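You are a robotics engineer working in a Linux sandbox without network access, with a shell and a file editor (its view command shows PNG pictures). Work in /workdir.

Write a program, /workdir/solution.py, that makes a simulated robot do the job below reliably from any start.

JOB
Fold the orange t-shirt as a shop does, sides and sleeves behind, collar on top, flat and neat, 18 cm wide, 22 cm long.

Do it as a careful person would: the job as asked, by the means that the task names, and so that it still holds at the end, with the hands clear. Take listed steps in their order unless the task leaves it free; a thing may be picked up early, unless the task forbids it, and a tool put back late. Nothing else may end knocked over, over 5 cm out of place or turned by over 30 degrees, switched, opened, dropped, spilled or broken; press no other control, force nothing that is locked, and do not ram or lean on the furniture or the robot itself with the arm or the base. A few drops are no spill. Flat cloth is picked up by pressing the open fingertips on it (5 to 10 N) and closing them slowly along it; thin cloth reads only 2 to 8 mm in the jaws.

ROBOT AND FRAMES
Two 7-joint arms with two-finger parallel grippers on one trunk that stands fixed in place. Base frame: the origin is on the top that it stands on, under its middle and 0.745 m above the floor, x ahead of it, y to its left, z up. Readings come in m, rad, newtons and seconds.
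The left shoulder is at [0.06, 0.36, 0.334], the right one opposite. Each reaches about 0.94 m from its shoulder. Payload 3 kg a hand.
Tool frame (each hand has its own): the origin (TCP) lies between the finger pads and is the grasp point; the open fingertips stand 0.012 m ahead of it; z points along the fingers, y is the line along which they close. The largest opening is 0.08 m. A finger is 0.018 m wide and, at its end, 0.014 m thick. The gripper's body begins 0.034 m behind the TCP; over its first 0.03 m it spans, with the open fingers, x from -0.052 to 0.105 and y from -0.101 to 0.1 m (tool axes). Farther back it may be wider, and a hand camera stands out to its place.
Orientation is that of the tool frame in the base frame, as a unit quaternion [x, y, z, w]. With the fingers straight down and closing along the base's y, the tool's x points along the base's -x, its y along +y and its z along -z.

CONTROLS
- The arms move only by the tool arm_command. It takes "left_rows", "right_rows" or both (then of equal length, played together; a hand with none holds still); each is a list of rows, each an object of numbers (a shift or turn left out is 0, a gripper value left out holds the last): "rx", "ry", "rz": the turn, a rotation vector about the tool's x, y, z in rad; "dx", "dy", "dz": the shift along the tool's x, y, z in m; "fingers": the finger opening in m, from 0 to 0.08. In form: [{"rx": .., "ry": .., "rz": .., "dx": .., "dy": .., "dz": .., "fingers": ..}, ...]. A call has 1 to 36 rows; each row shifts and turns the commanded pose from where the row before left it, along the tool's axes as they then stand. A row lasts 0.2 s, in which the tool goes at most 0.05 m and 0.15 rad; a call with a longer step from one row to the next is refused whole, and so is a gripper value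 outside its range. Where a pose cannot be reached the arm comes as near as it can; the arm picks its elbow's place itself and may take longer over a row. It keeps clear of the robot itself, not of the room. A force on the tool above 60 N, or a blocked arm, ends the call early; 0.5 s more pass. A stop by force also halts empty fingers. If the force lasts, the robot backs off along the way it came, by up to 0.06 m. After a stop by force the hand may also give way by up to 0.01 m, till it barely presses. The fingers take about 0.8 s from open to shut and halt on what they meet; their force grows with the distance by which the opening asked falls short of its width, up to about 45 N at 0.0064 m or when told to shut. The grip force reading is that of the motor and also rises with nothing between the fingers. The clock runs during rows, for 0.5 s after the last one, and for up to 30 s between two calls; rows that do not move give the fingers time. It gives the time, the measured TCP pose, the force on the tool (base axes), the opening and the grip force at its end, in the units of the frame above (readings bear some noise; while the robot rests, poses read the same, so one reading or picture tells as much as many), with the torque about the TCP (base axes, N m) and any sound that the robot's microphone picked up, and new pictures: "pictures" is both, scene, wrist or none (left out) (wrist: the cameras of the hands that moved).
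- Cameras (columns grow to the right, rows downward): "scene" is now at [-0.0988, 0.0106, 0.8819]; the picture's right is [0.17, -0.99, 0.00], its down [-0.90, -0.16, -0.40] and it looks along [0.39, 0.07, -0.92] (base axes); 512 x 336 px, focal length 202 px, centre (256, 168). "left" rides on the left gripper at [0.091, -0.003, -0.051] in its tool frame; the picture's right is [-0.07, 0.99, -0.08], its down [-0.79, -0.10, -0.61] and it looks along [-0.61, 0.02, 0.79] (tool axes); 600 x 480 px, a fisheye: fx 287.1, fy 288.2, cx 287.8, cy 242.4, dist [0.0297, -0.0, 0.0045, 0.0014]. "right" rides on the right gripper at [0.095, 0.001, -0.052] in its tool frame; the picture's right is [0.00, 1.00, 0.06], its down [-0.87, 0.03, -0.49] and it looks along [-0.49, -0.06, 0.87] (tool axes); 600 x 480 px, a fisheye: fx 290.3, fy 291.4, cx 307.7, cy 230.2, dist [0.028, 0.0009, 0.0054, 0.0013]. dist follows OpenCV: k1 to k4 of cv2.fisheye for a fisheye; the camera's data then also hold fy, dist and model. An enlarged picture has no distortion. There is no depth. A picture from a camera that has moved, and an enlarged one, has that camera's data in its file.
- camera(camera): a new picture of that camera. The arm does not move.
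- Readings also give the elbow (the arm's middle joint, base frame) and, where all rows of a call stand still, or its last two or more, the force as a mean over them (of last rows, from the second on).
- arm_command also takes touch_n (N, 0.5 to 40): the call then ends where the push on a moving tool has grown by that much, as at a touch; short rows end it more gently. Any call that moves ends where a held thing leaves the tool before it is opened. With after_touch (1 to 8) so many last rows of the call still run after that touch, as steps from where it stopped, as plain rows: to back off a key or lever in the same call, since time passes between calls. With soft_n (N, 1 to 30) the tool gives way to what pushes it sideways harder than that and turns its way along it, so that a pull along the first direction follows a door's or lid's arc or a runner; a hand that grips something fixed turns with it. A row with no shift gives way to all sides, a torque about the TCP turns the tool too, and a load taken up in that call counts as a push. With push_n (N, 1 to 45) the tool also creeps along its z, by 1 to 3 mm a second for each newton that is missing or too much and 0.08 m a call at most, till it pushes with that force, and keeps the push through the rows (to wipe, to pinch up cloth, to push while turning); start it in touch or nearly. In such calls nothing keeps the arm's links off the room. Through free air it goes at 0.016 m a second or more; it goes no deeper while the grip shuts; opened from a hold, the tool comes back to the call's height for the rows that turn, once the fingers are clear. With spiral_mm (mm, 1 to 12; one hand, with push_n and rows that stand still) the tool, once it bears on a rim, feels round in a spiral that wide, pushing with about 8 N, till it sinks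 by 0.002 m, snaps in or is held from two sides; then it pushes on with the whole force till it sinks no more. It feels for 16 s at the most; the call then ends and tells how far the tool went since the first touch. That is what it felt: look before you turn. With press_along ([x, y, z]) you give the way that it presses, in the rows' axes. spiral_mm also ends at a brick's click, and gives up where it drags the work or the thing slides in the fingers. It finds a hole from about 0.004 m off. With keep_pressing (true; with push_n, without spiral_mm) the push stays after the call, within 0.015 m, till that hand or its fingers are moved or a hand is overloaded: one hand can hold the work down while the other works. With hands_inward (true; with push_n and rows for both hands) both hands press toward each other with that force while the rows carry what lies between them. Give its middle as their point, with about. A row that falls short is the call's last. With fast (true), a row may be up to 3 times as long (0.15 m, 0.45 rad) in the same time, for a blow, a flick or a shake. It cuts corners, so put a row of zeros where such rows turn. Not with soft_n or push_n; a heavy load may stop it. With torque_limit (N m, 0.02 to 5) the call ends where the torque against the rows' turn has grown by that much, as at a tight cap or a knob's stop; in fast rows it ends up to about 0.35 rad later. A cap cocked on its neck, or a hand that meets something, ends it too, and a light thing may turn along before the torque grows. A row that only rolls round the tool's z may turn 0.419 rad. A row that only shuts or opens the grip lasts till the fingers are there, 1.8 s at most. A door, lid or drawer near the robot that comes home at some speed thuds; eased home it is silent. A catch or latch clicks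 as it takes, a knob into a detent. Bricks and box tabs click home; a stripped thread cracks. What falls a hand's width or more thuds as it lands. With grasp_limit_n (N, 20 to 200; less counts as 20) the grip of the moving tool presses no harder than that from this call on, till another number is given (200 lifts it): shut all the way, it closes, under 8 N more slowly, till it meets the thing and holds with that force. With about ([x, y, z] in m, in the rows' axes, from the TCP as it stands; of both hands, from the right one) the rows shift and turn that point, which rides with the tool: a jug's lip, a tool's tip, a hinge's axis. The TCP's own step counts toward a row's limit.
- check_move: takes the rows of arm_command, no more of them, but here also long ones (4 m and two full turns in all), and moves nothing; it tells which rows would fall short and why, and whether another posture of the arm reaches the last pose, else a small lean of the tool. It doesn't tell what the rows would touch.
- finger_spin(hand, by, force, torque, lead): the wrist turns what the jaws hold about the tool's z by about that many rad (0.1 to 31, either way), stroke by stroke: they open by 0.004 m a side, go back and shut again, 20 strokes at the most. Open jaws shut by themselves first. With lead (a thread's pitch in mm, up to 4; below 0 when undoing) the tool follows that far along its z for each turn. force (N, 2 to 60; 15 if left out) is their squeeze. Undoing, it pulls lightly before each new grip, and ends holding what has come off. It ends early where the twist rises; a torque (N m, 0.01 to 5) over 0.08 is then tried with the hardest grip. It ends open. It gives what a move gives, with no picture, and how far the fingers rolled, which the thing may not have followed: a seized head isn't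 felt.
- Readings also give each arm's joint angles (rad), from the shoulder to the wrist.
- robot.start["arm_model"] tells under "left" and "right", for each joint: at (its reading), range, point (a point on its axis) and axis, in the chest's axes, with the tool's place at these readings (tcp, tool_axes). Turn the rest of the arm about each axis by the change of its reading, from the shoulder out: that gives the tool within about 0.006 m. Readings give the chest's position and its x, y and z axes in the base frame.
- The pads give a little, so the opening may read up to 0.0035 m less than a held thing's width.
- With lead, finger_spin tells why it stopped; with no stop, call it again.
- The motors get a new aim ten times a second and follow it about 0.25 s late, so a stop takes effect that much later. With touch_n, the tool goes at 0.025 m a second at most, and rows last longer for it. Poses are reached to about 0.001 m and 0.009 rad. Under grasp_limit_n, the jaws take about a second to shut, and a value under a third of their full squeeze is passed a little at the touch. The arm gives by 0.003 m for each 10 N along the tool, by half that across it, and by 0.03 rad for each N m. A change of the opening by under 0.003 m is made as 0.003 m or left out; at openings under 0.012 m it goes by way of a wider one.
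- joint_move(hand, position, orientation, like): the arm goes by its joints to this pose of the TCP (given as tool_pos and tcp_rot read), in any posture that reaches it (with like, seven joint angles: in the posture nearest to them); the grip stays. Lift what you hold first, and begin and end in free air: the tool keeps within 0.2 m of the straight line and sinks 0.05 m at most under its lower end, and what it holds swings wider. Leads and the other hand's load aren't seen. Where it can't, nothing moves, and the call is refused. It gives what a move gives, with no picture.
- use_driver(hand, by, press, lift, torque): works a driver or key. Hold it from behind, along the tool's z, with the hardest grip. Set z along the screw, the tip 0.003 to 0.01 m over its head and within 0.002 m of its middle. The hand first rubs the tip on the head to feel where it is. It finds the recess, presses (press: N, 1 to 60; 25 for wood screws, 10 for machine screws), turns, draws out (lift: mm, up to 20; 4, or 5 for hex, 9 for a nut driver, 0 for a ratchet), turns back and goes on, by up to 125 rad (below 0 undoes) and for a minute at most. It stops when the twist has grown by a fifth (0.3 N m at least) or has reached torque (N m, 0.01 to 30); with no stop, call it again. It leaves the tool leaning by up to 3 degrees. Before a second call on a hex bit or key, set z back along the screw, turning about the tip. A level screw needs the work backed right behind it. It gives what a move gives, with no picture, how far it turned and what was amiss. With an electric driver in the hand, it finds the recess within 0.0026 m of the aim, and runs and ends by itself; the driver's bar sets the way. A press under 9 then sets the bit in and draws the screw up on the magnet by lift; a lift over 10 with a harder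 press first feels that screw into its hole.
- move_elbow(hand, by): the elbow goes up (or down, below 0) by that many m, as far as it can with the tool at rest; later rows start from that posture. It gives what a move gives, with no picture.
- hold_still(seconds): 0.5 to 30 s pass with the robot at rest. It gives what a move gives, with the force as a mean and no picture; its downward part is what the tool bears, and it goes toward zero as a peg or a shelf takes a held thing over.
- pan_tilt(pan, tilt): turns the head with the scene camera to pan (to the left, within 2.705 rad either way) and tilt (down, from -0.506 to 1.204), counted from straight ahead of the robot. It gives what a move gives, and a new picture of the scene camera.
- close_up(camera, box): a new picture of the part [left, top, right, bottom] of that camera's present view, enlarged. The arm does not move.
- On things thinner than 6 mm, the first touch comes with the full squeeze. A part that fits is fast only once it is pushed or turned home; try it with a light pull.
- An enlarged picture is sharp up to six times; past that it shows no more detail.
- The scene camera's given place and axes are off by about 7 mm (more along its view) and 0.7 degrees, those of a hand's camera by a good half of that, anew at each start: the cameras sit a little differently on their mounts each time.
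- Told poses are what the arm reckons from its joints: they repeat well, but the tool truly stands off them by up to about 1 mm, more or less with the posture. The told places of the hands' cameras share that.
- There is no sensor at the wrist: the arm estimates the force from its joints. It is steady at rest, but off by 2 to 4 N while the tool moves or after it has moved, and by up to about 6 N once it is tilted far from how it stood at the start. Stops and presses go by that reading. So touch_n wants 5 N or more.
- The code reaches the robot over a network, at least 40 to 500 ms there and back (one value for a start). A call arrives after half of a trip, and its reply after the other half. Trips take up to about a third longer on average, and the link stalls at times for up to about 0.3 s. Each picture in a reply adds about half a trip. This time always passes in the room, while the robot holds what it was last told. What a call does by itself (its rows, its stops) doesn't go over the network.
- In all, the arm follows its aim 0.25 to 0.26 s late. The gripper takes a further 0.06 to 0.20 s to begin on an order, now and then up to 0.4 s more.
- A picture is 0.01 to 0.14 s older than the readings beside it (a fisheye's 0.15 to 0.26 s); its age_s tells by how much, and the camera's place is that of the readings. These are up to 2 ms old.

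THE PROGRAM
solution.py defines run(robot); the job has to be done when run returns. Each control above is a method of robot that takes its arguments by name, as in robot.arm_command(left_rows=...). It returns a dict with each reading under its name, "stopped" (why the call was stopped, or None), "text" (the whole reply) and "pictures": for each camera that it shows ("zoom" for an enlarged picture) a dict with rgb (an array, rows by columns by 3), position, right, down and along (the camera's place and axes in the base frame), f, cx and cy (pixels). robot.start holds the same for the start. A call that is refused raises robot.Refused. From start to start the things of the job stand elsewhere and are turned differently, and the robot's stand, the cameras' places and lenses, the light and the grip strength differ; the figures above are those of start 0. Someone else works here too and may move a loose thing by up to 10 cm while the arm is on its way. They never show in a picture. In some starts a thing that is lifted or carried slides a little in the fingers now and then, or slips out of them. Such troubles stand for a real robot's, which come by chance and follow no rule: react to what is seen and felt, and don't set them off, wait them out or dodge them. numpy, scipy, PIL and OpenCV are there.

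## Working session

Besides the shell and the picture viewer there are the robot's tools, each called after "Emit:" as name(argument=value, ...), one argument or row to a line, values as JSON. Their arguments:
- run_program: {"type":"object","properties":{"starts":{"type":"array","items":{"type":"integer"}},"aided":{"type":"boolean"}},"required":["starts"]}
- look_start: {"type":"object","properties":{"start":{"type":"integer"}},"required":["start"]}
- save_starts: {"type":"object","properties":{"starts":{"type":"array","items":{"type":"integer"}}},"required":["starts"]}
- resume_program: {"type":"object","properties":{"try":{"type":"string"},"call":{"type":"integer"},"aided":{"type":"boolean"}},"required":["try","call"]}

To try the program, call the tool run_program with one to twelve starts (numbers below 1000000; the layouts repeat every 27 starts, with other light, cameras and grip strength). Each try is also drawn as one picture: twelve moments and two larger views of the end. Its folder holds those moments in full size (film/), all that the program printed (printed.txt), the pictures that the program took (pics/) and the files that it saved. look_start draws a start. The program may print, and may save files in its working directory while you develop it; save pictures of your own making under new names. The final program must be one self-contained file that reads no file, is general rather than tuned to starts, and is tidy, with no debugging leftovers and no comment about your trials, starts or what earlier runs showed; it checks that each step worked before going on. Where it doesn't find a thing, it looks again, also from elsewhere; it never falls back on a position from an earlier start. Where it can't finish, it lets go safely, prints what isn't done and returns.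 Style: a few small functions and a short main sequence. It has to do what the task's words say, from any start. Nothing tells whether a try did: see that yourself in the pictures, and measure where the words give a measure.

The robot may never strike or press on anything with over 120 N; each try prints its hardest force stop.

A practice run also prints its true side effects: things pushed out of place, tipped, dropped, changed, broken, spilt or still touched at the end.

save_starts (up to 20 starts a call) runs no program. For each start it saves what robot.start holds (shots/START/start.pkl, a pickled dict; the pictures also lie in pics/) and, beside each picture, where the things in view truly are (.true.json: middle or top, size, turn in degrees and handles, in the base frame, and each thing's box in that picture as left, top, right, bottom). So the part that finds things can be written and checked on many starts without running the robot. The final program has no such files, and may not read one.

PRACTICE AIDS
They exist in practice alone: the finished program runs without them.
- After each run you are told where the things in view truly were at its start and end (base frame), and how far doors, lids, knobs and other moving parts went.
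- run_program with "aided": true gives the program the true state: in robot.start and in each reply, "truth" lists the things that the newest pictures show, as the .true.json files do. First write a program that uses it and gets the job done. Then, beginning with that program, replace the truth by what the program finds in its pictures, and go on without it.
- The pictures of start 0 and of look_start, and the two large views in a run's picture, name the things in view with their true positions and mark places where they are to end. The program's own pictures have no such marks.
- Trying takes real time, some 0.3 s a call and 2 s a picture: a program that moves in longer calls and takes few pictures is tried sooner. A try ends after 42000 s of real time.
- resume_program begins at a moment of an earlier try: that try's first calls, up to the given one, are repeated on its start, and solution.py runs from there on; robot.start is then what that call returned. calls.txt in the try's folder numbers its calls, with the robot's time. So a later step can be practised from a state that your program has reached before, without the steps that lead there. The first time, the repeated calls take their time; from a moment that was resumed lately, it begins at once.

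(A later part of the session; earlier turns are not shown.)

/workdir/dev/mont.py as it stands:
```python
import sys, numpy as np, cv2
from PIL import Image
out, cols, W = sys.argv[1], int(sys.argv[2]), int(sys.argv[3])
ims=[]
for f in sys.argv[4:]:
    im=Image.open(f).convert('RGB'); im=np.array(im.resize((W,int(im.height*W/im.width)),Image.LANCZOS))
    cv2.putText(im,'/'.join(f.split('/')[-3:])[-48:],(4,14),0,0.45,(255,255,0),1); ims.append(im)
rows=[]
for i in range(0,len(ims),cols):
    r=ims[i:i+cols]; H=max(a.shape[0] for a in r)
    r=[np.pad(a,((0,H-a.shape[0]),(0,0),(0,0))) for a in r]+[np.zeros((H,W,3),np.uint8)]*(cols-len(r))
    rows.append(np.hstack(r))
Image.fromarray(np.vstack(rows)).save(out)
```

Emit:
run_program(
  starts=[29,33,35,45,53,39,42,51],
  aided=true,
)

```text
start 29: the program ran to its end; ended at 16 s after 5 calls; force stops 0; side effects: none; picture: runs/014_start29/film.png
truly, at the start (base frame, m): orange t-shirt middle [0.293, 0.088, -0.007], its own corners (two of the hem, then the upper outer ends) [[0.058, 0.25, -0.007], [0.064, -0.083, -0.007], [0.411, -0.163, -0.006], [0.403, 0.342, -0.006]], the middle of its top edge [0.496, 0.091, -0.007], 100% lying open; waybill printer middle [0.349, -0.239, 0.047], turned -100.0 degrees
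truly, at the end (base frame, m): orange t-shirt middle [0.293, 0.088, -0.007], its own corners (two of the hem, then the upper outer ends) [[0.058, 0.25, -0.007], [0.064, -0.083, -0.007], [0.411, -0.163, -0.006], [0.403, 0.342, -0.006]], the middle of its top edge [0.496, 0.091, -0.007], 100% lying open; waybill printer middle [0.349, -0.239, 0.047], turned -100.0 degrees; desk scanner middle [0.352, -0.39, 0.074], turned -96.0 degrees; orange plug middle [0.247, -0.279, -0.003], turned 8.0 degrees; white plug middle [0.141, -0.224, -0.003], turned -20.0 degrees; black plug middle [0.189, -0.482, -0.002], turned 0.0 degrees

start 33: the program ran to its end; ended at 15 s after 5 calls; force stops 0; side effects: none; picture: runs/014_start33/film.png
truly, at the start (base frame, m): orange t-shirt middle [0.463, 0.179, -0.002], its own corners (two of the hem, then the upper outer ends) [[0.21, 0.311, -0.003], [0.258, -0.019, -0.002], [0.613, -0.054, -0.002], [0.54, 0.445, -0.002]], the middle of its top edge [0.664, 0.209, -0.003], 100% lying open; waybill printer middle [0.462, -0.135, 0.051], turned -52.0 degrees
truly, at the end (base frame, m): orange t-shirt middle [0.463, 0.179, -0.002], its own corners (two of the hem, then the upper outer ends) [[0.21, 0.311, -0.003], [0.258, -0.019, -0.002], [0.613, -0.054, -0.002], [0.54, 0.445, -0.002]], the middle of its top edge [0.664, 0.209, -0.003], 100% lying open; desk scanner middle [0.497, -0.283, 0.079], turned -63.0 degrees; waybill printer middle [0.462, -0.135, 0.051], turned -52.0 degrees; orange plug middle [0.348, -0.169, 0.001], turned 35.0 degrees; black plug middle [0.317, -0.392, 0.002], turned 6.0 degrees; white plug middle [0.256, -0.128, 0.001], turned -40.0 degrees; booking computer middle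 [0.51, -0.492, 0.028], turned -84.0 degrees

start 35: the program ran to its end; ended at 15 s after 5 calls; force stops 0; side effects: none; picture: runs/014_start35/film.png
truly, at the start (base frame, m): orange t-shirt middle [0.373, 0.093, -0.002], its own corners (two of the hem, then the upper outer ends) [[0.213, 0.329, -0.003], [0.098, 0.017, -0.002], [0.393, -0.184, -0.002], [0.568, 0.29, -0.002]], the middle of its top edge [0.563, 0.022, -0.003], 100% lying open; waybill printer middle [0.451, -0.281, 0.051], turned -95.0 degrees; desk scanner middle [0.45, -0.453, 0.079], turned -94.0 degrees; orange plug middle [0.339, -0.242, 0.001], turned -13.0 degrees
truly, at the end (base frame, m): orange t-shirt middle [0.373, 0.093, -0.002], its own corners (two of the hem, then the upper outer ends) [[0.213, 0.329, -0.003], [0.098, 0.017, -0.002], [0.393, -0.184, -0.002], [0.568, 0.29, -0.002]], the middle of its top edge [0.563, 0.022, -0.003], 100% lying open; waybill printer middle [0.451, -0.281, 0.051], turned -95.0 degrees; orange plug middle [0.339, -0.242, 0.001], turned -13.0 degrees; white plug middle [0.238, -0.246, 0.001], turned 12.0 degrees; desk scanner middle [0.45, -0.453, 0.079], turned -94.0 degrees; black plug middle [0.242, -0.506, 0.002], turned -4.0 degrees

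start 45: the program ran to its end; ended at 16 s after 5 calls; force stops 0; side effects: none; picture: runs/014_start45/film.png
truly, at the start (base frame, m): orange t-shirt middle [0.399, 0.251, -0.005], its own corners (two of the hem, then the upper outer ends) [[0.163, 0.412, -0.005], [0.171, 0.079, -0.005], [0.519, 0.001, -0.004], [0.508, 0.506, -0.004]], the middle of its top edge [0.602, 0.255, -0.005], 100% lying open; waybill printer middle [0.404, -0.16, 0.049], turned -98.0 degrees; desk scanner middle [0.47, -0.315, 0.076], turned -84.0 degrees; orange plug middle [0.29, -0.091, -0.001], turned 38.0 degrees
truly, at the end (base frame, m): orange t-shirt middle [0.399, 0.251, -0.005], its own corners (two of the hem, then the upper outer ends) [[0.163, 0.412, -0.005], [0.171, 0.079, -0.005], [0.519, 0.001, -0.004], [0.508, 0.506, -0.004]], the middle of its top edge [0.602, 0.255, -0.005], 100% lying open; waybill printer middle [0.404, -0.16, 0.049], turned -98.0 degrees; desk scanner middle [0.47, -0.315, 0.076], turned -84.0 degrees; black plug middle [0.275, -0.403, 0.0], turned 6.0 degrees; white plug middle [0.242, -0.142, -0.001], turned 3.0 degrees; orange plug middle [0.29, -0.091, -0.001], turned 38.0 degrees; booking computer middle [0.469, -0.51, 0.025], turned -81.0 degrees

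start 53: the program ran to its end; ended at 15 s after 5 calls; force stops 0; side effects: none; picture: runs/014_start53/film.png
truly, at the start (base frame, m): orange t-shirt middle [0.326, 0.078, -0.004], its own corners (two of the hem, then the upper outer ends) [[0.093, 0.242, -0.005], [0.096, -0.091, -0.004], [0.443, -0.174, -0.004], [0.438, 0.331, -0.004]], the middle of its top edge [0.529, 0.079, -0.005], 100% lying open; waybill printer middle [0.324, -0.264, 0.049], turned -98.0 degrees; orange plug middle [0.195, -0.201, -0.001], turned -40.0 degrees
truly, at the end (base frame, m): orange t-shirt middle [0.326, 0.078, -0.004], its own corners (two of the hem, then the upper outer ends) [[0.093, 0.242, -0.005], [0.096, -0.091, -0.004], [0.443, -0.174, -0.004], [0.438, 0.331, -0.004]], the middle of its top edge [0.529, 0.079, -0.005], 100% lying open; waybill printer middle [0.324, -0.264, 0.049], turned -98.0 degrees; desk scanner middle [0.346, -0.408, 0.076], turned -86.0 degrees; orange plug middle [0.195, -0.201, -0.001], turned -40.0 degrees; white plug middle [0.167, -0.269, -0.001], turned -35.0 degrees; black plug middle [0.177, -0.473, 0.0], turned 0.0 degrees

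start 39: the program ran to its end; ended at 15 s after 5 calls; force stops 0; side effects: none; picture: runs/014_start39/film.png
truly, at the start (base frame, m): orange t-shirt middle [0.423, 0.177, -0.002], its own corners (two of the hem, then the upper outer ends) [[0.2, 0.356, -0.003], [0.182, 0.023, -0.002], [0.523, -0.081, -0.002], [0.551, 0.423, -0.002]], the middle of its top edge [0.625, 0.166, -0.003], 100% lying open; waybill printer middle [0.467, -0.172, 0.051], turned -136.0 degrees; orange plug middle [0.336, -0.187, 0.001], turned -46.0 degrees
truly, at the end (base frame, m): orange t-shirt middle [0.423, 0.177, -0.002], its own corners (two of the hem, then the upper outer ends) [[0.2, 0.356, -0.003], [0.182, 0.023, -0.002], [0.523, -0.081, -0.002], [0.551, 0.423, -0.002]], the middle of its top edge [0.625, 0.166, -0.003], 100% lying open; waybill printer middle [0.467, -0.172, 0.051], turned -136.0 degrees; desk scanner middle [0.512, -0.323, 0.078], turned -84.0 degrees; orange plug middle [0.336, -0.187, 0.001], turned -46.0 degrees; black plug middle [0.316, -0.411, 0.002], turned 6.0 degrees; white plug middle [0.248, -0.139, 0.001], turned 31.0 degrees

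start 42: the program ran to its end; ended at 16 s after 5 calls; force stops 0; side effects: none; picture: runs/014_start42/film.png
truly, at the start (base frame, m): orange t-shirt middle [0.437, 0.115, -0.005], its own corners (two of the hem, then the upper outer ends) [[0.238, 0.319, -0.006], [0.18, -0.009, -0.005], [0.506, -0.154, -0.005], [0.594, 0.343, -0.005]], the middle of its top edge [0.637, 0.079, -0.006], 100% lying open; waybill printer middle [0.367, -0.273, 0.048], turned -104.0 degrees; desk scanner middle [0.384, -0.418, 0.076], turned -93.0 degrees; orange plug middle [0.252, -0.271, -0.002], turned -12.0 degrees
truly, at the end (base frame, m): orange t-shirt middle [0.437, 0.115, -0.005], its own corners (two of the hem, then the upper outer ends) [[0.238, 0.319, -0.006], [0.18, -0.009, -0.005], [0.506, -0.154, -0.005], [0.594, 0.343, -0.005]], the middle of its top edge [0.637, 0.079, -0.006], 100% lying open; waybill printer middle [0.367, -0.273, 0.048], turned -104.0 degrees; desk scanner middle [0.384, -0.418, 0.076], turned -93.0 degrees; orange plug middle [0.252, -0.271, -0.002], turned -12.0 degrees; white plug middle [0.116, -0.278, -0.002], turned -4.0 degrees; black plug middle [0.205, -0.508, -0.001], turned -1.0 degrees

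start 51: the program ran to its end; ended at 15 s after 5 calls; force stops 0; side effects: none; picture: runs/014_start51/film.png
truly, at the start (base frame, m): orange t-shirt middle [0.459, 0.209, 0.0], its own corners (two of the hem, then the upper outer ends) [[0.212, 0.352, 0.0], [0.245, 0.021, 0.0], [0.598, -0.03, 0.001], [0.547, 0.472, 0.001]], the middle of its top edge [0.661, 0.23, 0.0], 100% lying open; waybill printer middle [0.487, -0.215, 0.054], turned -76.0 degrees; orange plug middle [0.375, -0.212, 0.004], turned 17.0 degrees; white plug middle [0.306, -0.201, 0.004], turned -4.0 degrees; desk scanner middle [0.511, -0.371, 0.081], turned -86.0 degrees
truly, at the end (base frame, m): orange t-shirt middle [0.459, 0.209, 0.0], its own corners (two of the hem, then the upper outer ends) [[0.212, 0.352, 0.0], [0.245, 0.021, 0.0], [0.598, -0.03, 0.001], [0.547, 0.472, 0.001]], the middle of its top edge [0.661, 0.23, 0.0], 100% lying open; waybill printer middle [0.487, -0.215, 0.054], turned -76.0 degrees; orange plug middle [0.375, -0.212, 0.004], turned 17.0 degrees; white plug middle [0.306, -0.201, 0.004], turned -4.0 degrees; desk scanner middle [0.511, -0.371, 0.081], turned -86.0 degrees; black plug middle [0.313, -0.455, 0.005], turned 4.0 degrees
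```

```bash
cd /workdir; cat runs/014*/log.txt | grep -E '!|stopped' | cut -c1-220;  python3 dev/mont.py dev/m.png 4 440 $(ls runs/014*/pics/*left.png | grep -v 000_)
```

```text
(no output)
```

View /workdir/dev/m.png

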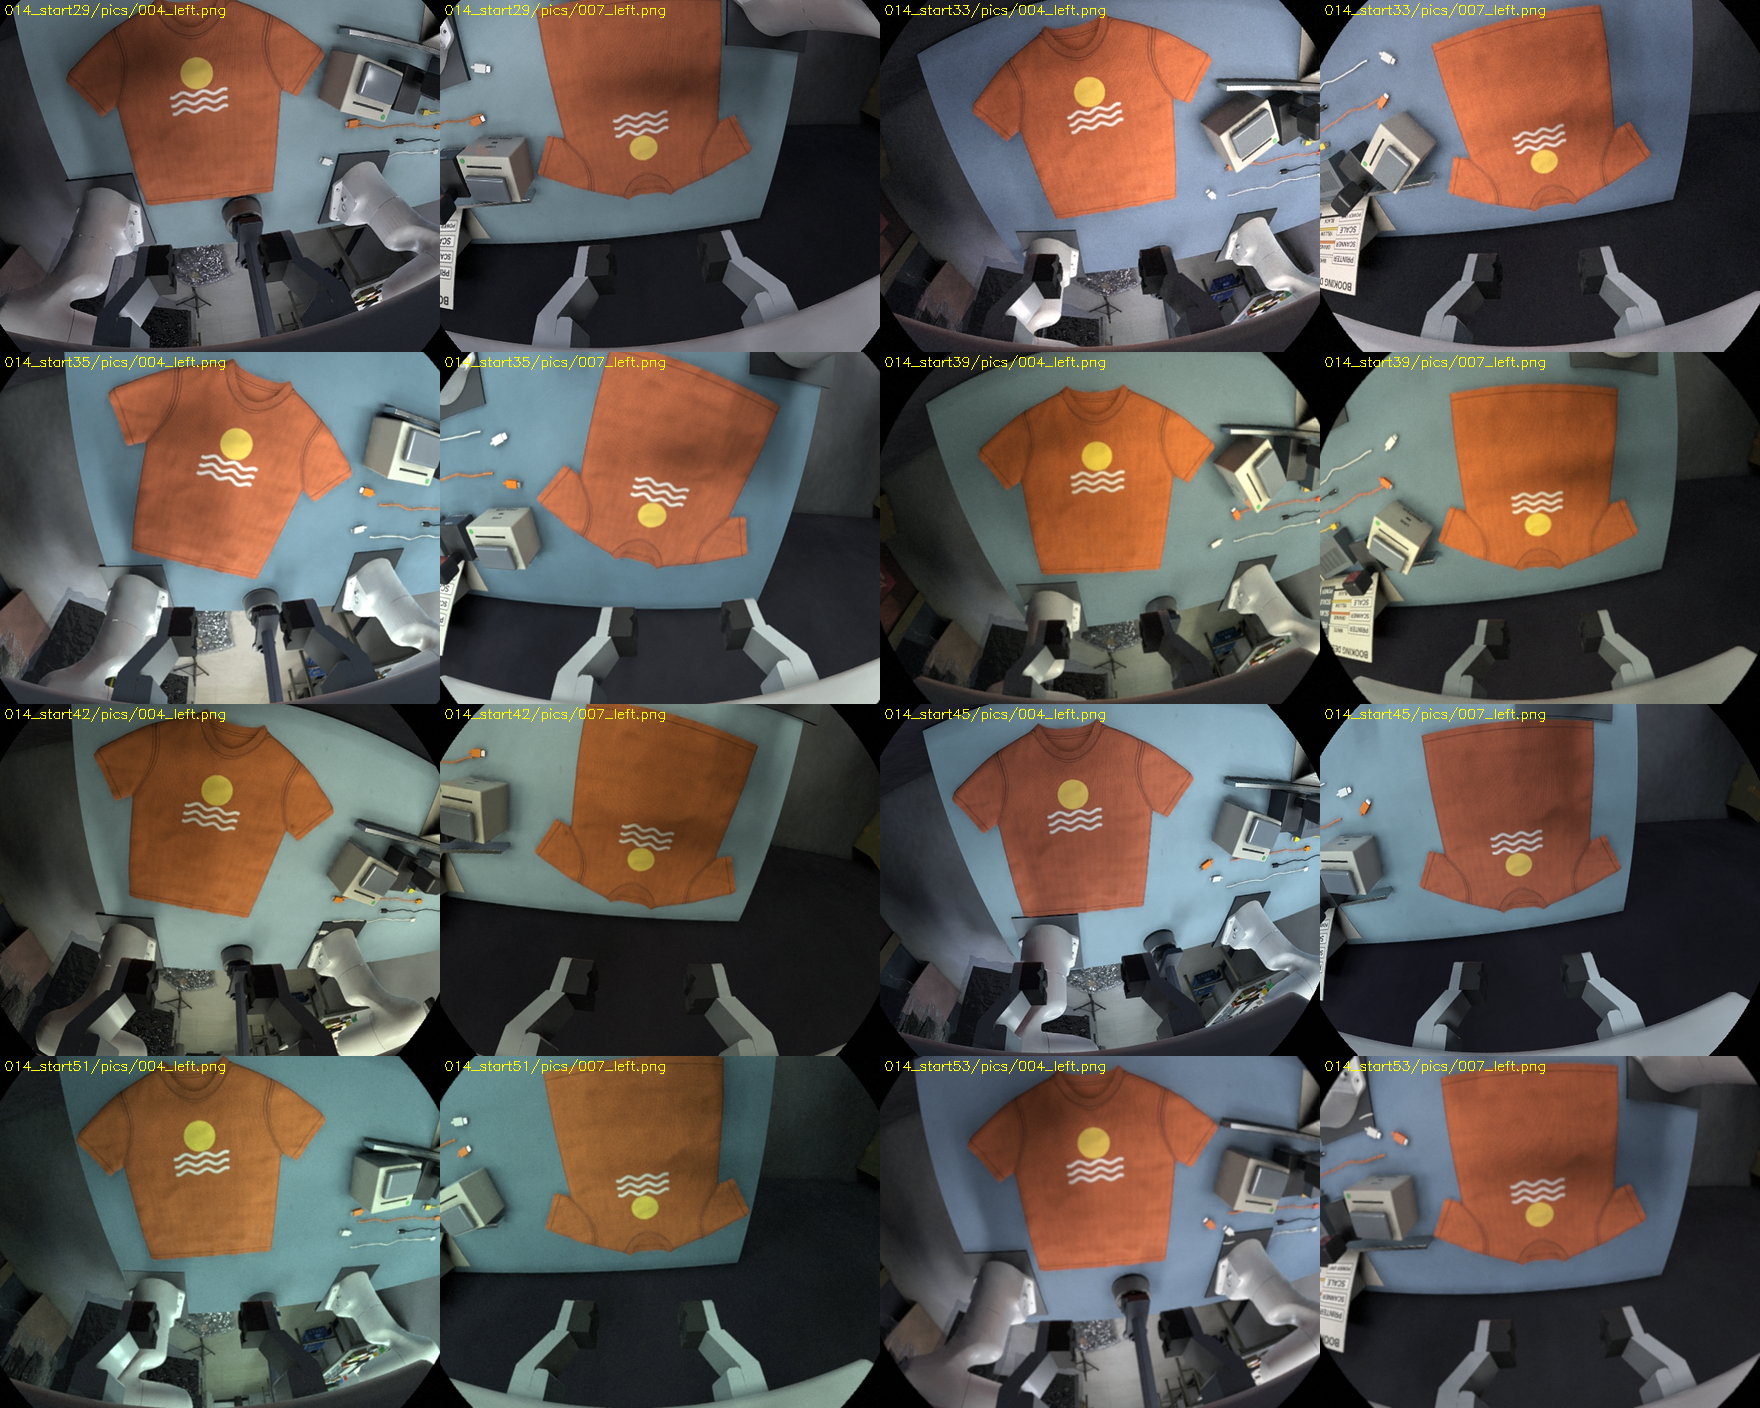

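```bash
cd /workdir && ls && ls dev runs && cat dev/lib.py && cat dev/per.py
```

```text
dev
pics
runs
shots
solution.py
start0
dev:
e1.py
e2.py
e3.py
e4.py
e5.py
e6.py
e7.py
e8.py
lib.py
lib0.py
m.png
mont.py
mont0.png
mont1.png
mont2.png
per.py
t1.py
top.py

runs:
002_start1
004_start11
005_start11
006_start11
007_start11
008_start11
009_start11
010_start11
011_start11
012_start11
013_start29
013_start33
013_start35
013_start38
013_start45
013_start53
014_start29
014_start33
014_start35
014_start39
014_start42
014_start45
014_start51
014_start53
import time
import numpy as np, cv2
from scipy.spatial.transform import Rotation as Rot

STRICT = True
UP = np.array([0, 0, 1.0])
HANDS = ('left', 'right')

def heading(a):
    return np.array([np.cos(a), np.sin(a), 0.0])

def down(yaw=0.0, lean=(0, 0, 0)):
    return Rot.from_rotvec(np.cross(UP, lean)) * Rot.from_euler('z', yaw) * Rot.from_quat([0, 1, 0, 0])

class Frame:
    def __init__(s, o, a):
        s.o = np.array(o, float); s.a = a; s.u = heading(a); s.v = heading(a + np.pi / 2)
    def at(s, a, b, z=0.0):
        return s.o + a * s.u + b * s.v + z * UP
    def of(s, p):
        d = np.asarray(p) - s.o
        return np.stack([d @ s.u, d @ s.v, d @ UP], -1)

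def P(p, yaw, lean=(0, 0, 0)):
    return np.array([*p, yaw, lean[0], lean[1]], float)

def unpack(q):
    return q[:3], down(q[3], (q[4], q[5], 0))

class Bot:
    def __init__(s, robot):
        s.r = robot; s.last = robot.start; s.t0 = time.time(); s.n = 0
        s.aim = {h: s.meas(h) for h in HANDS}
    def meas(s, h):
        return np.array(s.last[h + '_tool_pos']), Rot.from_quat(s.last[h + '_tcp_rot'])
    def pose(s, h):
        p, R = s.aim[h]
        up = -R.apply(UP); n = np.hypot(up[0], up[1])
        lean = np.array([up[0], up[1], 0]) * (np.arctan2(n, up[2]) / max(n, 1e-9))
        x = -(Rot.from_rotvec(np.cross(UP, lean)).inv() * R).apply([1, 0, 0])
        mid = -1.2 if h == 'left' else 1.6
        return P(p, (np.arctan2(x[1], x[0]) - mid + np.pi) % (2 * np.pi) - np.pi + mid, lean)
    def log(s, tag):
        l = s.last
        print('#%d %-10s t=%.1f real=%.0f %s' % (s.n, tag, l['time'], time.time() - s.t0, ('touch' if 'as much as was asked' in (l['stopped'] or '') else l['stopped'] or '')), ' | '.join('%s %s Fz%.1f w%.4f' % (h[0], np.round(l[h + '_tool_pos'], 3), l[h + '_force'][2], l[h + '_gripper_width']) for h in HANDS))
        open('joints.txt', 'a').write('#%d %s %s %s %s %s\n' % (s.n, tag, l['left_joint angles'], l['right_joint angles'], l['left_elbow'], l['right_elbow']))
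        for line in l['text'].split('\n'):
            if not line.startswith(('time', 'left_', 'right_', 'chest', 'head', 'pictures', 'stops so')) and 'joints allow' not in line and 'stopped' not in line: print('     !', line[:250])
    def cmd(s, tag, rows, **kw):
        s.last = s.r.arm_command(**{h + '_rows': r for h, r in rows.items()}, **kw); s.n += 1
        for h, rs in rows.items():
            p, R = s.aim[h]
            for r in rs:
                p = p + R.apply([r.get(k, 0) for k in ('dx', 'dy', 'dz')]); R = R * Rot.from_rotvec([r.get(k, 0) for k in ('rx', 'ry', 'rz')])
            mp, mR = s.meas(h)
            if np.linalg.norm(mp - p) > 0.003 or 'push_n' in kw or s.last['stopped']: p = mp
            if (mR.inv() * R).magnitude() > 0.025: R = mR
            s.aim[h] = p, R
        s.log(tag)
        if STRICT and ((s.last['stopped'] and 'touch_n' not in kw) or 'out of reach' in s.last['text']): raise SystemExit('abort')
        return s.last
    def go(s, tag, ways, step=0.045, fingers=None, ease=False, **kw):
        ways = {h: np.vstack([s.pose(h), np.atleast_2d(w)]) for h, w in ways.items()}
        cost = np.max([np.maximum(np.linalg.norm(np.diff(w[:, :3], axis=0), axis=1) / step, (np.abs(np.diff(w[:, 3])) + np.linalg.norm(np.diff(w[:, 4:], axis=0), axis=1)) / 0.14) for w in ways.values()], 0) + 1e-6
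        T = np.r_[0, np.cumsum(cost)]
        n = int(np.ceil(T[-1])); sp = np.ones(n)
        if ease: sp = np.convolve(sp, np.ones(4) / 4)
        ts = np.cumsum(sp) / n * T[-1]
        rows = {}
        for h, w in ways.items():
            p, R = s.aim[h]; rows[h] = []
            for t in ts:
                q, Q = unpack(np.array([np.interp(t, T, c) for c in w.T]))
                row = dict(zip(('dx', 'dy', 'dz', 'rx', 'ry', 'rz'), map(float, [*R.inv().apply(q - p), *(R.inv() * Q).as_rotvec()])))
                if fingers is not None: row['fingers'] = fingers[h] if isinstance(fingers, dict) else fingers
                rows[h].append(row); p, R = q, Q
        pics = kw.pop('pictures', None)
        for i in range(0, len(ts), 36):
            if pics and i + 36 >= len(ts): kw['pictures'] = pics
            s.cmd(tag, {h: r[i:i + 36] for h, r in rows.items()}, **kw)
            if s.last['stopped']: break
        return s.last
    def shift(s, tag, ds, **kw):
        return s.go(tag, {h: s.pose(h) + np.r_[d, 0, 0, 0] for h, d in ds.items()}, **kw)
    def zoom(s, pts, m=8):
        pic = s.r.start['pictures'].get('scene') if s.r.start.get('pictures') else None
        if pic is None: pic = s.r.camera(camera='scene')['pictures']['scene']; s.n += 1; s.r.start['pictures'] = {'scene': pic}
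        uv = project(pic, np.array(pts))
        r = s.r.close_up(camera='scene', box=[int(v) for v in [*(uv.min(0) - m), *(uv.max(0) + m)]]); s.n += 1
        print('#%d zoom' % s.n, shirt(r))
        return r
    def pinch(s, hands, w0, force=7, n=8):
        s.cmd('pinch', {h: [{}] * 3 + [dict(fingers=float(w)) for w in np.linspace(w0, 0, n + 1)[1:]] for h in hands}, push_n=force)

def shirt(r):
    return next((t for t in r.get('truth', []) if 'shirt' in t['name']), None)

def true_frame(r):
    sh = shirt(r); c = np.array(sh['own_corners']); hem = (c[0] + c[1]) / 2; d = np.array(sh['neck']) - hem
    return Frame(hem - 0.002 * UP, np.arctan2(d[1], d[0]))

def project(pic, P):
    d = np.atleast_2d(P) - pic['position']
    x, y, z = d @ pic['right'], d @ pic['down'], d @ pic['along']
    if pic.get('model') == 'fisheye':
        r = np.hypot(x, y); th = np.arctan2(r, z); k = pic['dist']
        td = th * (1 + k[0] * th**2 + k[1] * th**4 + k[2] * th**6 + k[3] * th**8)
        return np.stack([pic['cx'] + pic['f'] * td * x / np.maximum(r, 1e-9), pic['cy'] + pic['fy'] * td * y / np.maximum(r, 1e-9)], -1)
    return np.stack([pic['cx'] + pic['f'] * x / z, pic['cy'] + pic['f'] * y / z], -1)

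PARK = {'left': P([0.45, 0.52, 0.28], 0), 'right': P([0.42, -0.36, 0.36], 1.2)}

def brief(r):
    s = shirt(r)
    if s: print('    own', s['own_corners'], 'neck', s['neck'], 'top', s['top_z'], 'corners', s['corners'])
import cv2
import numpy as np
from scipy.optimize import least_squares
from scipy.spatial import cKDTree

UP = np.array([0.0, 0.0, 1.0])
HALF_OUTLINE = [(0.0, 0.168), (0.261, 0.168), (0.250, 0.203), (0.343, 0.260), (0.400, 0.165),
                (0.441, 0.063), (0.449, 0.054), (0.439, 0.033), (0.436, 0.0)]

def heading(angle):
    return np.array([np.cos(angle), np.sin(angle), 0.0])

class Frame:
    def __init__(self, x, y, z, angle):
        self.origin, self.angle = np.array([x, y, z]), angle
        self.axes = np.array([heading(angle), heading(angle + np.pi / 2), UP])
    def at(self, along, left=0.0, up=0.0):
        return self.origin + np.array([along, left, up]) @ self.axes
    def local(self, points):
        return (points - self.origin) @ self.axes.T

def camera_axes(pic):
    return np.array([pic["right"], pic["down"], pic["along"]])

def to_pixels(pic, points):
    seen = (points - pic["position"]) @ camera_axes(pic).T
    return seen[..., :2] / seen[..., 2:] * pic["f"] + [pic["cx"], pic["cy"]]

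def to_plane(pic, pixels, z):
    xy = (pixels - np.array([pic["cx"], pic["cy"]])) / [pic["f"], pic.get("fy", pic["f"])]
    ahead = np.ones(len(xy))
    if pic.get("model") == "fisheye":
        bent = np.linalg.norm(xy, axis=1) + 1e-9
        angle = bent
        for _ in range(8):
            angle = bent / np.polyval([*pic["dist"][::-1], 1], angle ** 2)
        ahead = bent / np.tan(angle)
    rays = np.c_[xy, ahead] @ camera_axes(pic)
    return pic["position"] + rays * (z - pic["position"][2]) / np.minimum(rays[:, 2:], -1e-3)

def cloth_mask(pic):
    rgb = cv2.GaussianBlur(pic["rgb"].astype(np.float32), (0, 0), 0.8)
    warmth = (rgb[..., 0] - rgb[..., 2]) / (rgb[..., 0] + rgb[..., 2] + 20)
    mask = cv2.morphologyEx((warmth > 0.2).astype(np.uint8), cv2.MORPH_OPEN, np.ones((3, 3)))
    if pic.get("model") == "fisheye":
        mask[FINGER_ROW:] = 0
    contours = cv2.findContours(mask, cv2.RETR_EXTERNAL, cv2.CHAIN_APPROX_NONE)[0]
    largest = sorted(contours, key=cv2.contourArea)[-1:]
    return cv2.drawContours(np.zeros_like(mask), largest, -1, 1, cv2.FILLED)
FINGER_ROW = 300

def cloth_edge(pic):
    mask = cloth_mask(pic)
    edge = mask > cv2.erode(mask, np.ones((3, 3)))
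    if pic.get("model") == "fisheye":
        rows, cols = np.indices(mask.shape)
        edge &= (rows < FINGER_ROW - 2) & (np.hypot(cols - pic["cx"], rows - pic["cy"]) < 1.1 * pic["f"])
    return np.argwhere(edge)[::3, ::-1].astype(float)

def outline_points():
    half = np.array([(0.0, 0.0)] + HALF_OUTLINE)
    side = np.vstack([np.linspace(p, q, int(np.linalg.norm(q - p) / 0.0003)) for p, q in zip(half, half[1:])])
    return np.vstack([side, side * [1, -1]])
OUTLINE = cKDTree(outline_points())

def fit_shirt(pics, guess):
    edges = [cloth_edge(pic) for pic in pics]
    def misfit(pose):
        points = np.vstack([to_plane(pic, edge, pose[2]) for pic, edge in zip(pics, edges)])
        return OUTLINE.query(Frame(*pose).local(points)[:, :2])[0]
    pose = [*guess.origin, guess.angle]
    for scale in (0.03, 0.004):
        pose = least_squares(misfit, pose, loss="cauchy", f_scale=scale, x_scale=[1, 1, 1, 4], max_nfev=30).x
    return Frame(*pose), np.mean(misfit(pose) < 0.008)
```

```bash
cd /workdir && cat dev/e5.py && cat dev/e8.py && cat dev/t1.py && cat dev/top.py && cat dev/mont.py && cat dev/e1.py
```

```text
def run(robot):
    b = Bot(robot); z0 = -0.002
    G = {'left': (0.416, -0.09), 'right': (0.016, -0.09)}
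    Y = {'left': 0, 'right': np.pi}
    T = Frame([0.19, 0.08, z0], 0.0)
    def way(*pts): return {h: [P(T.at(G[h][0], y, z), T.a + Y[h], l * T.v) for y, z, l in pts] for h in G}
    b.go('carry', way((-0.11, 0.37, 0)), step=0.03, ease=True)
    brief(b.last); print(b.last['left_force'], b.last['right_force'])
    b.go('lay', way((-0.105, 0.345, 0), (0.11, 0.17, 0), (0.14, 0.16, 0)), step=0.025, ease=True, pictures='wrist')
    brief(b.last)
    b.go('back', way((0.075, 0.185, 0)), step=0.02, ease=True)
    brief(b.last)
    b.go('back', way((-0.03, 0.10, 0), (-0.085, 0.033, 0)), step=0.02, ease=True)
    brief(b.last)
    b.cmd('open', {h: [dict(fingers=0.025), {}] for h in G})
    b.shift('off', {h: -0.01 * T.v + 0.05 * UP for h in G}, step=0.02)
    b.shift('up', {h: 0.15 * UP for h in G}, pictures='wrist')
    b.go('park', PARK, pictures='scene')
    r = b.zoom([T.at(a, c) for a in (0, 0.45) for c in (-0.12, 0.12)])
    c = np.array(shirt(r)['corners']); near = c[np.argsort(c[:, 0])[:2]].mean(0); far = c[np.argsort(c[:, 0])[2:]].mean(0)
    S = Frame([near[0], near[1], z0], np.arctan2(*(far - near)[1::-1])); print(S.o, S.a)
    sg = {'left': 1, 'right': -1}
    def way(*pts): return {h: [P(S.at(a, s * 0.068, z), S.a - s * np.pi / 2, l * S.u + 0.12 * s * S.v) for a, z, l in pts] for h, s in sg.items()}
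    b.go('above', way((0.235, 0.2, 0)), fingers=0.04, pictures='wrist')
    b.go('near', way((0.235, 0.035, 0)))
    for h in G: b.shift('touch', {h: -0.03 * UP}, step=0.004, touch_n=6)
    b.pinch(HANDS, 0.04)
    b.go('lift', way((0.29, 0.13, 0)), step=0.02, ease=True, pictures='wrist'); brief(b.last)
    b.go('lift', way((0.36, 0.26, 0)), step=0.025, ease=True, pictures='wrist'); brief(b.last)
    b.go('lay', way((0.36, 0.23, 0), (0.24, 0.13, 0)), step=0.025, ease=True, pictures='wrist'); brief(b.last)
    b.go('lay', way((0.135, 0.04, 0)), step=0.02, ease=True, pictures='wrist'); brief(b.last)
    b.cmd('open', {h: [dict(fingers=0.03), {}] for h in G})
    b.shift('off', {h: -0.01 * S.u + 0.05 * UP for h in G}, step=0.02)
    b.shift('up', {h: 0.12 * UP for h in G}, pictures='wrist')
    b.go('park', PARK)
    b.zoom([S.at(a, c) for a in (0.1, 0.37) for c in (-0.12, 0.12)])
STRICT = False
def run(robot):
    import json, io, contextlib
    b = Bot(robot); F = true_frame(robot.start)
    json.dump(robot.start['truth'], open('truth.json', 'w'))
    with contextlib.redirect_stdout(open('log.txt', 'w')):
        b.go('park', {'right': P([0.33, -0.27, 0.36], np.pi / 2)}, fingers=0.04)
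        c = F.at(0.225, 0); c[2] = 0.37
        for yaw in (-np.pi, 0):
            b.go('look', {'left': P(c - 0.055 * heading(yaw), yaw)}, fingers=0.04)
            b.cmd('pic', {'left': [{}]}, pictures='wrist')
        json.dump(b.last['truth'], open('truth2.json', 'w'))
import sys,glob,time; sys.path.insert(0,'/workdir/dev')
from top import *
from per import *
def tf(sh):
    c=np.array(sh['own_corners']); hem=(c[0]+c[1])/2; d=c[3]-c[2]+c[0]-c[1]
    return Frame(*hem,np.arctan2(d[1],d[0])-np.pi/2)
can=np.zeros((1100,1200,3),np.uint8)
def px(p): return np.stack([(0.3-p[:,1])/0.0005,(0.5-p[:,0])/0.0005],1).astype(int)
for R in sorted(glob.glob('runs/013_*')):
    T=tf([t for t in json.load(open(R+'/truth.json')) if 'shirt' in t['name']][0])
    z=load(glob.glob(R+'/pics/*zoom.png')[0]); l=load(sorted(glob.glob(R+'/pics/*left.png'))[1]); r=load(sorted(glob.glob(R+'/pics/*right.png'))[1])
    for name,pics in (('zoom',[z]),('left',[l]),('right',[r]),('both',[l,r])):
        t=time.time(); F,q=fit_shirt(pics,Frame(*(T.origin+[0.03,0.03,0]),T.angle+0.1))
        print(R[-7:],name,'H',np.round(1000*T.local(F.at(0.014,-0.08)),1)-[14,-80,0],'S',np.round(1000*T.local(F.at(0.418,-0.08)),1)-[418,-80,0],'ang %.1f q %.2f t %.2f'%(np.degrees(F.angle-T.angle),q,time.time()-t))
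        if name!='both':
            for p in px(F.local(to_plane(pics[0],cloth_edge(pics[0]),F.origin[2]))): cv2.circle(can,tuple(map(int,p)),1,{'zoom':(90,90,255),'left':(255,80,0),'right':(0,255,0)}[name],-1)
for p in px(OUTLINE.data): can[p[1],p[0]]=255
Image.fromarray(can).save('dev/m.png')
import sys, json, pickle, numpy as np, cv2
from PIL import Image
sys.path.insert(0,'/workdir/dev')
from lib0 import project
def load(f):
    p=json.load(open(f[:-4]+'.json')); p={k:(np.array(v) if isinstance(v,list) else v) for k,v in p.items()}
    p['rgb']=np.array(Image.open(f).convert('RGB')); return p
def top(pic,z,xr=(-0.2,0.85),yr=(-0.5,0.65),res=0.002,grid=0.1):
    xs=np.arange(xr[1],xr[0],-res); ys=np.arange(yr[1],yr[0],-res)
    X,Y=np.meshgrid(xs,ys,indexing='ij')
    uv=project(pic,np.stack([X.ravel(),Y.ravel(),np.full(X.size,z)],1)).reshape(*X.shape,2).astype(np.float32)
    im=cv2.remap(pic['rgb'],uv[...,0],uv[...,1],cv2.INTER_CUBIC)
    if grid:
        for x in np.arange(np.ceil(xr[0]/grid)*grid,xr[1],grid):
            for y in np.arange(np.ceil(yr[0]/grid)*grid,yr[1],grid):
                cv2.drawMarker(im,(int(round((yr[1]-y)/res)),int(round((xr[1]-x)/res))),(0,255,0) if abs(x)>1e-6 and abs(y)>1e-6 else (255,0,255),cv2.MARKER_CROSS,5)
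    return im
if __name__=='__main__':
    ims=[]
    for s in map(int,sys.argv[1:]):
        d=pickle.load(open(f'shots/{s}/start.pkl','rb'))
        im=top(d['pictures']['scene'],-0.004,res=0.0025); cv2.putText(im,str(s),(5,25),0,0.8,(255,255,0),2); ims.append(im)
    Image.fromarray(np.vstack([np.hstack(ims[i:i+4]) for i in range(0,len(ims),4)])).save('dev/m.png')
import sys, numpy as np, cv2
from PIL import Image
out, cols, W = sys.argv[1], int(sys.argv[2]), int(sys.argv[3])
ims=[]
for f in sys.argv[4:]:
    im=Image.open(f).convert('RGB'); im=np.array(im.resize((W,int(im.height*W/im.width)),Image.LANCZOS))
    cv2.putText(im,'/'.join(f.split('/')[-3:])[-48:],(4,14),0,0.45,(255,255,0),1); ims.append(im)
rows=[]
for i in range(0,len(ims),cols):
    r=ims[i:i+cols]; H=max(a.shape[0] for a in r)
    r=[np.pad(a,((0,H-a.shape[0]),(0,0),(0,0))) for a in r]+[np.zeros((H,W,3),np.uint8)]*(cols-len(r))
    rows.append(np.hstack(r))
Image.fromarray(np.vstack(rows)).save(out)

def run(robot):
    b = Bot(robot); F = true_frame(robot.start); z0 = F.o[2]
    G = {'left': (0.418, -0.09), 'right': (0.014, -0.09)}
    Y = {'left': 0, 'right': np.pi}
    b.go('above', {'left': P(F.at(*G['left'], 0.2) + [0, 0.15, 0], F.a), 'right': P(F.at(*G['right'], 0.2), F.a + np.pi)}, fingers=0.04, pictures='wrist')
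    b.go('near', {h: [P(F.at(*G[h], z), F.a + Y[h]) for z in (0.15, 0.025)] for h in G})
    for h in G: b.shift('touch', {h: -0.02 * UP}, step=0.003, touch_n=6)
    b.pinch(HANDS, 0.04)
    b.go('lift', {h: P(F.at(*G[h], 0.08), F.a + Y[h]) for h in G}, step=0.02, ease=True, pictures='both')
    b.go('lift', {h: P(F.at(G[h][0], 0, 0.39), F.a + Y[h]) for h in G}, step=0.03, ease=True, pictures='both')
    T = Frame([0.22, 0.06, z0], 0.35)
    b.go('carry', {h: P(T.at(G[h][0], -0.29, 0.38), T.a + Y[h]) for h in G}, step=0.025, ease=True, pictures='both')
    print(shirt(b.last))
    b.go('lay', {h: P(T.at(G[h][0], -0.03, 0.17), T.a + Y[h], 0.3 * T.v) for h in G}, step=0.025, ease=True, pictures='both')
    b.go('lay', {h: [P(T.at(G[h][0], 0.05, 0.08), T.a + Y[h], 0.6 * T.v), P(T.at(G[h][0], 0.09, 0.035), T.a + Y[h], 0.6 * T.v)] for h in G}, step=0.02, ease=True, pictures='both')
    b.cmd('open', {h: [dict(fingers=0.025), {}] for h in G})
    b.shift('off', {h: 0.04 * T.v + 0.05 * UP for h in G}, step=0.02, pictures='wrist')
    b.shift('up', {h: 0.2 * UP for h in G})
    b.go('park', PARK, pictures='scene')
    b.zoom([T.at(a, c) for a in (0, 0.45) for c in (-0.26, 0.12)])
```

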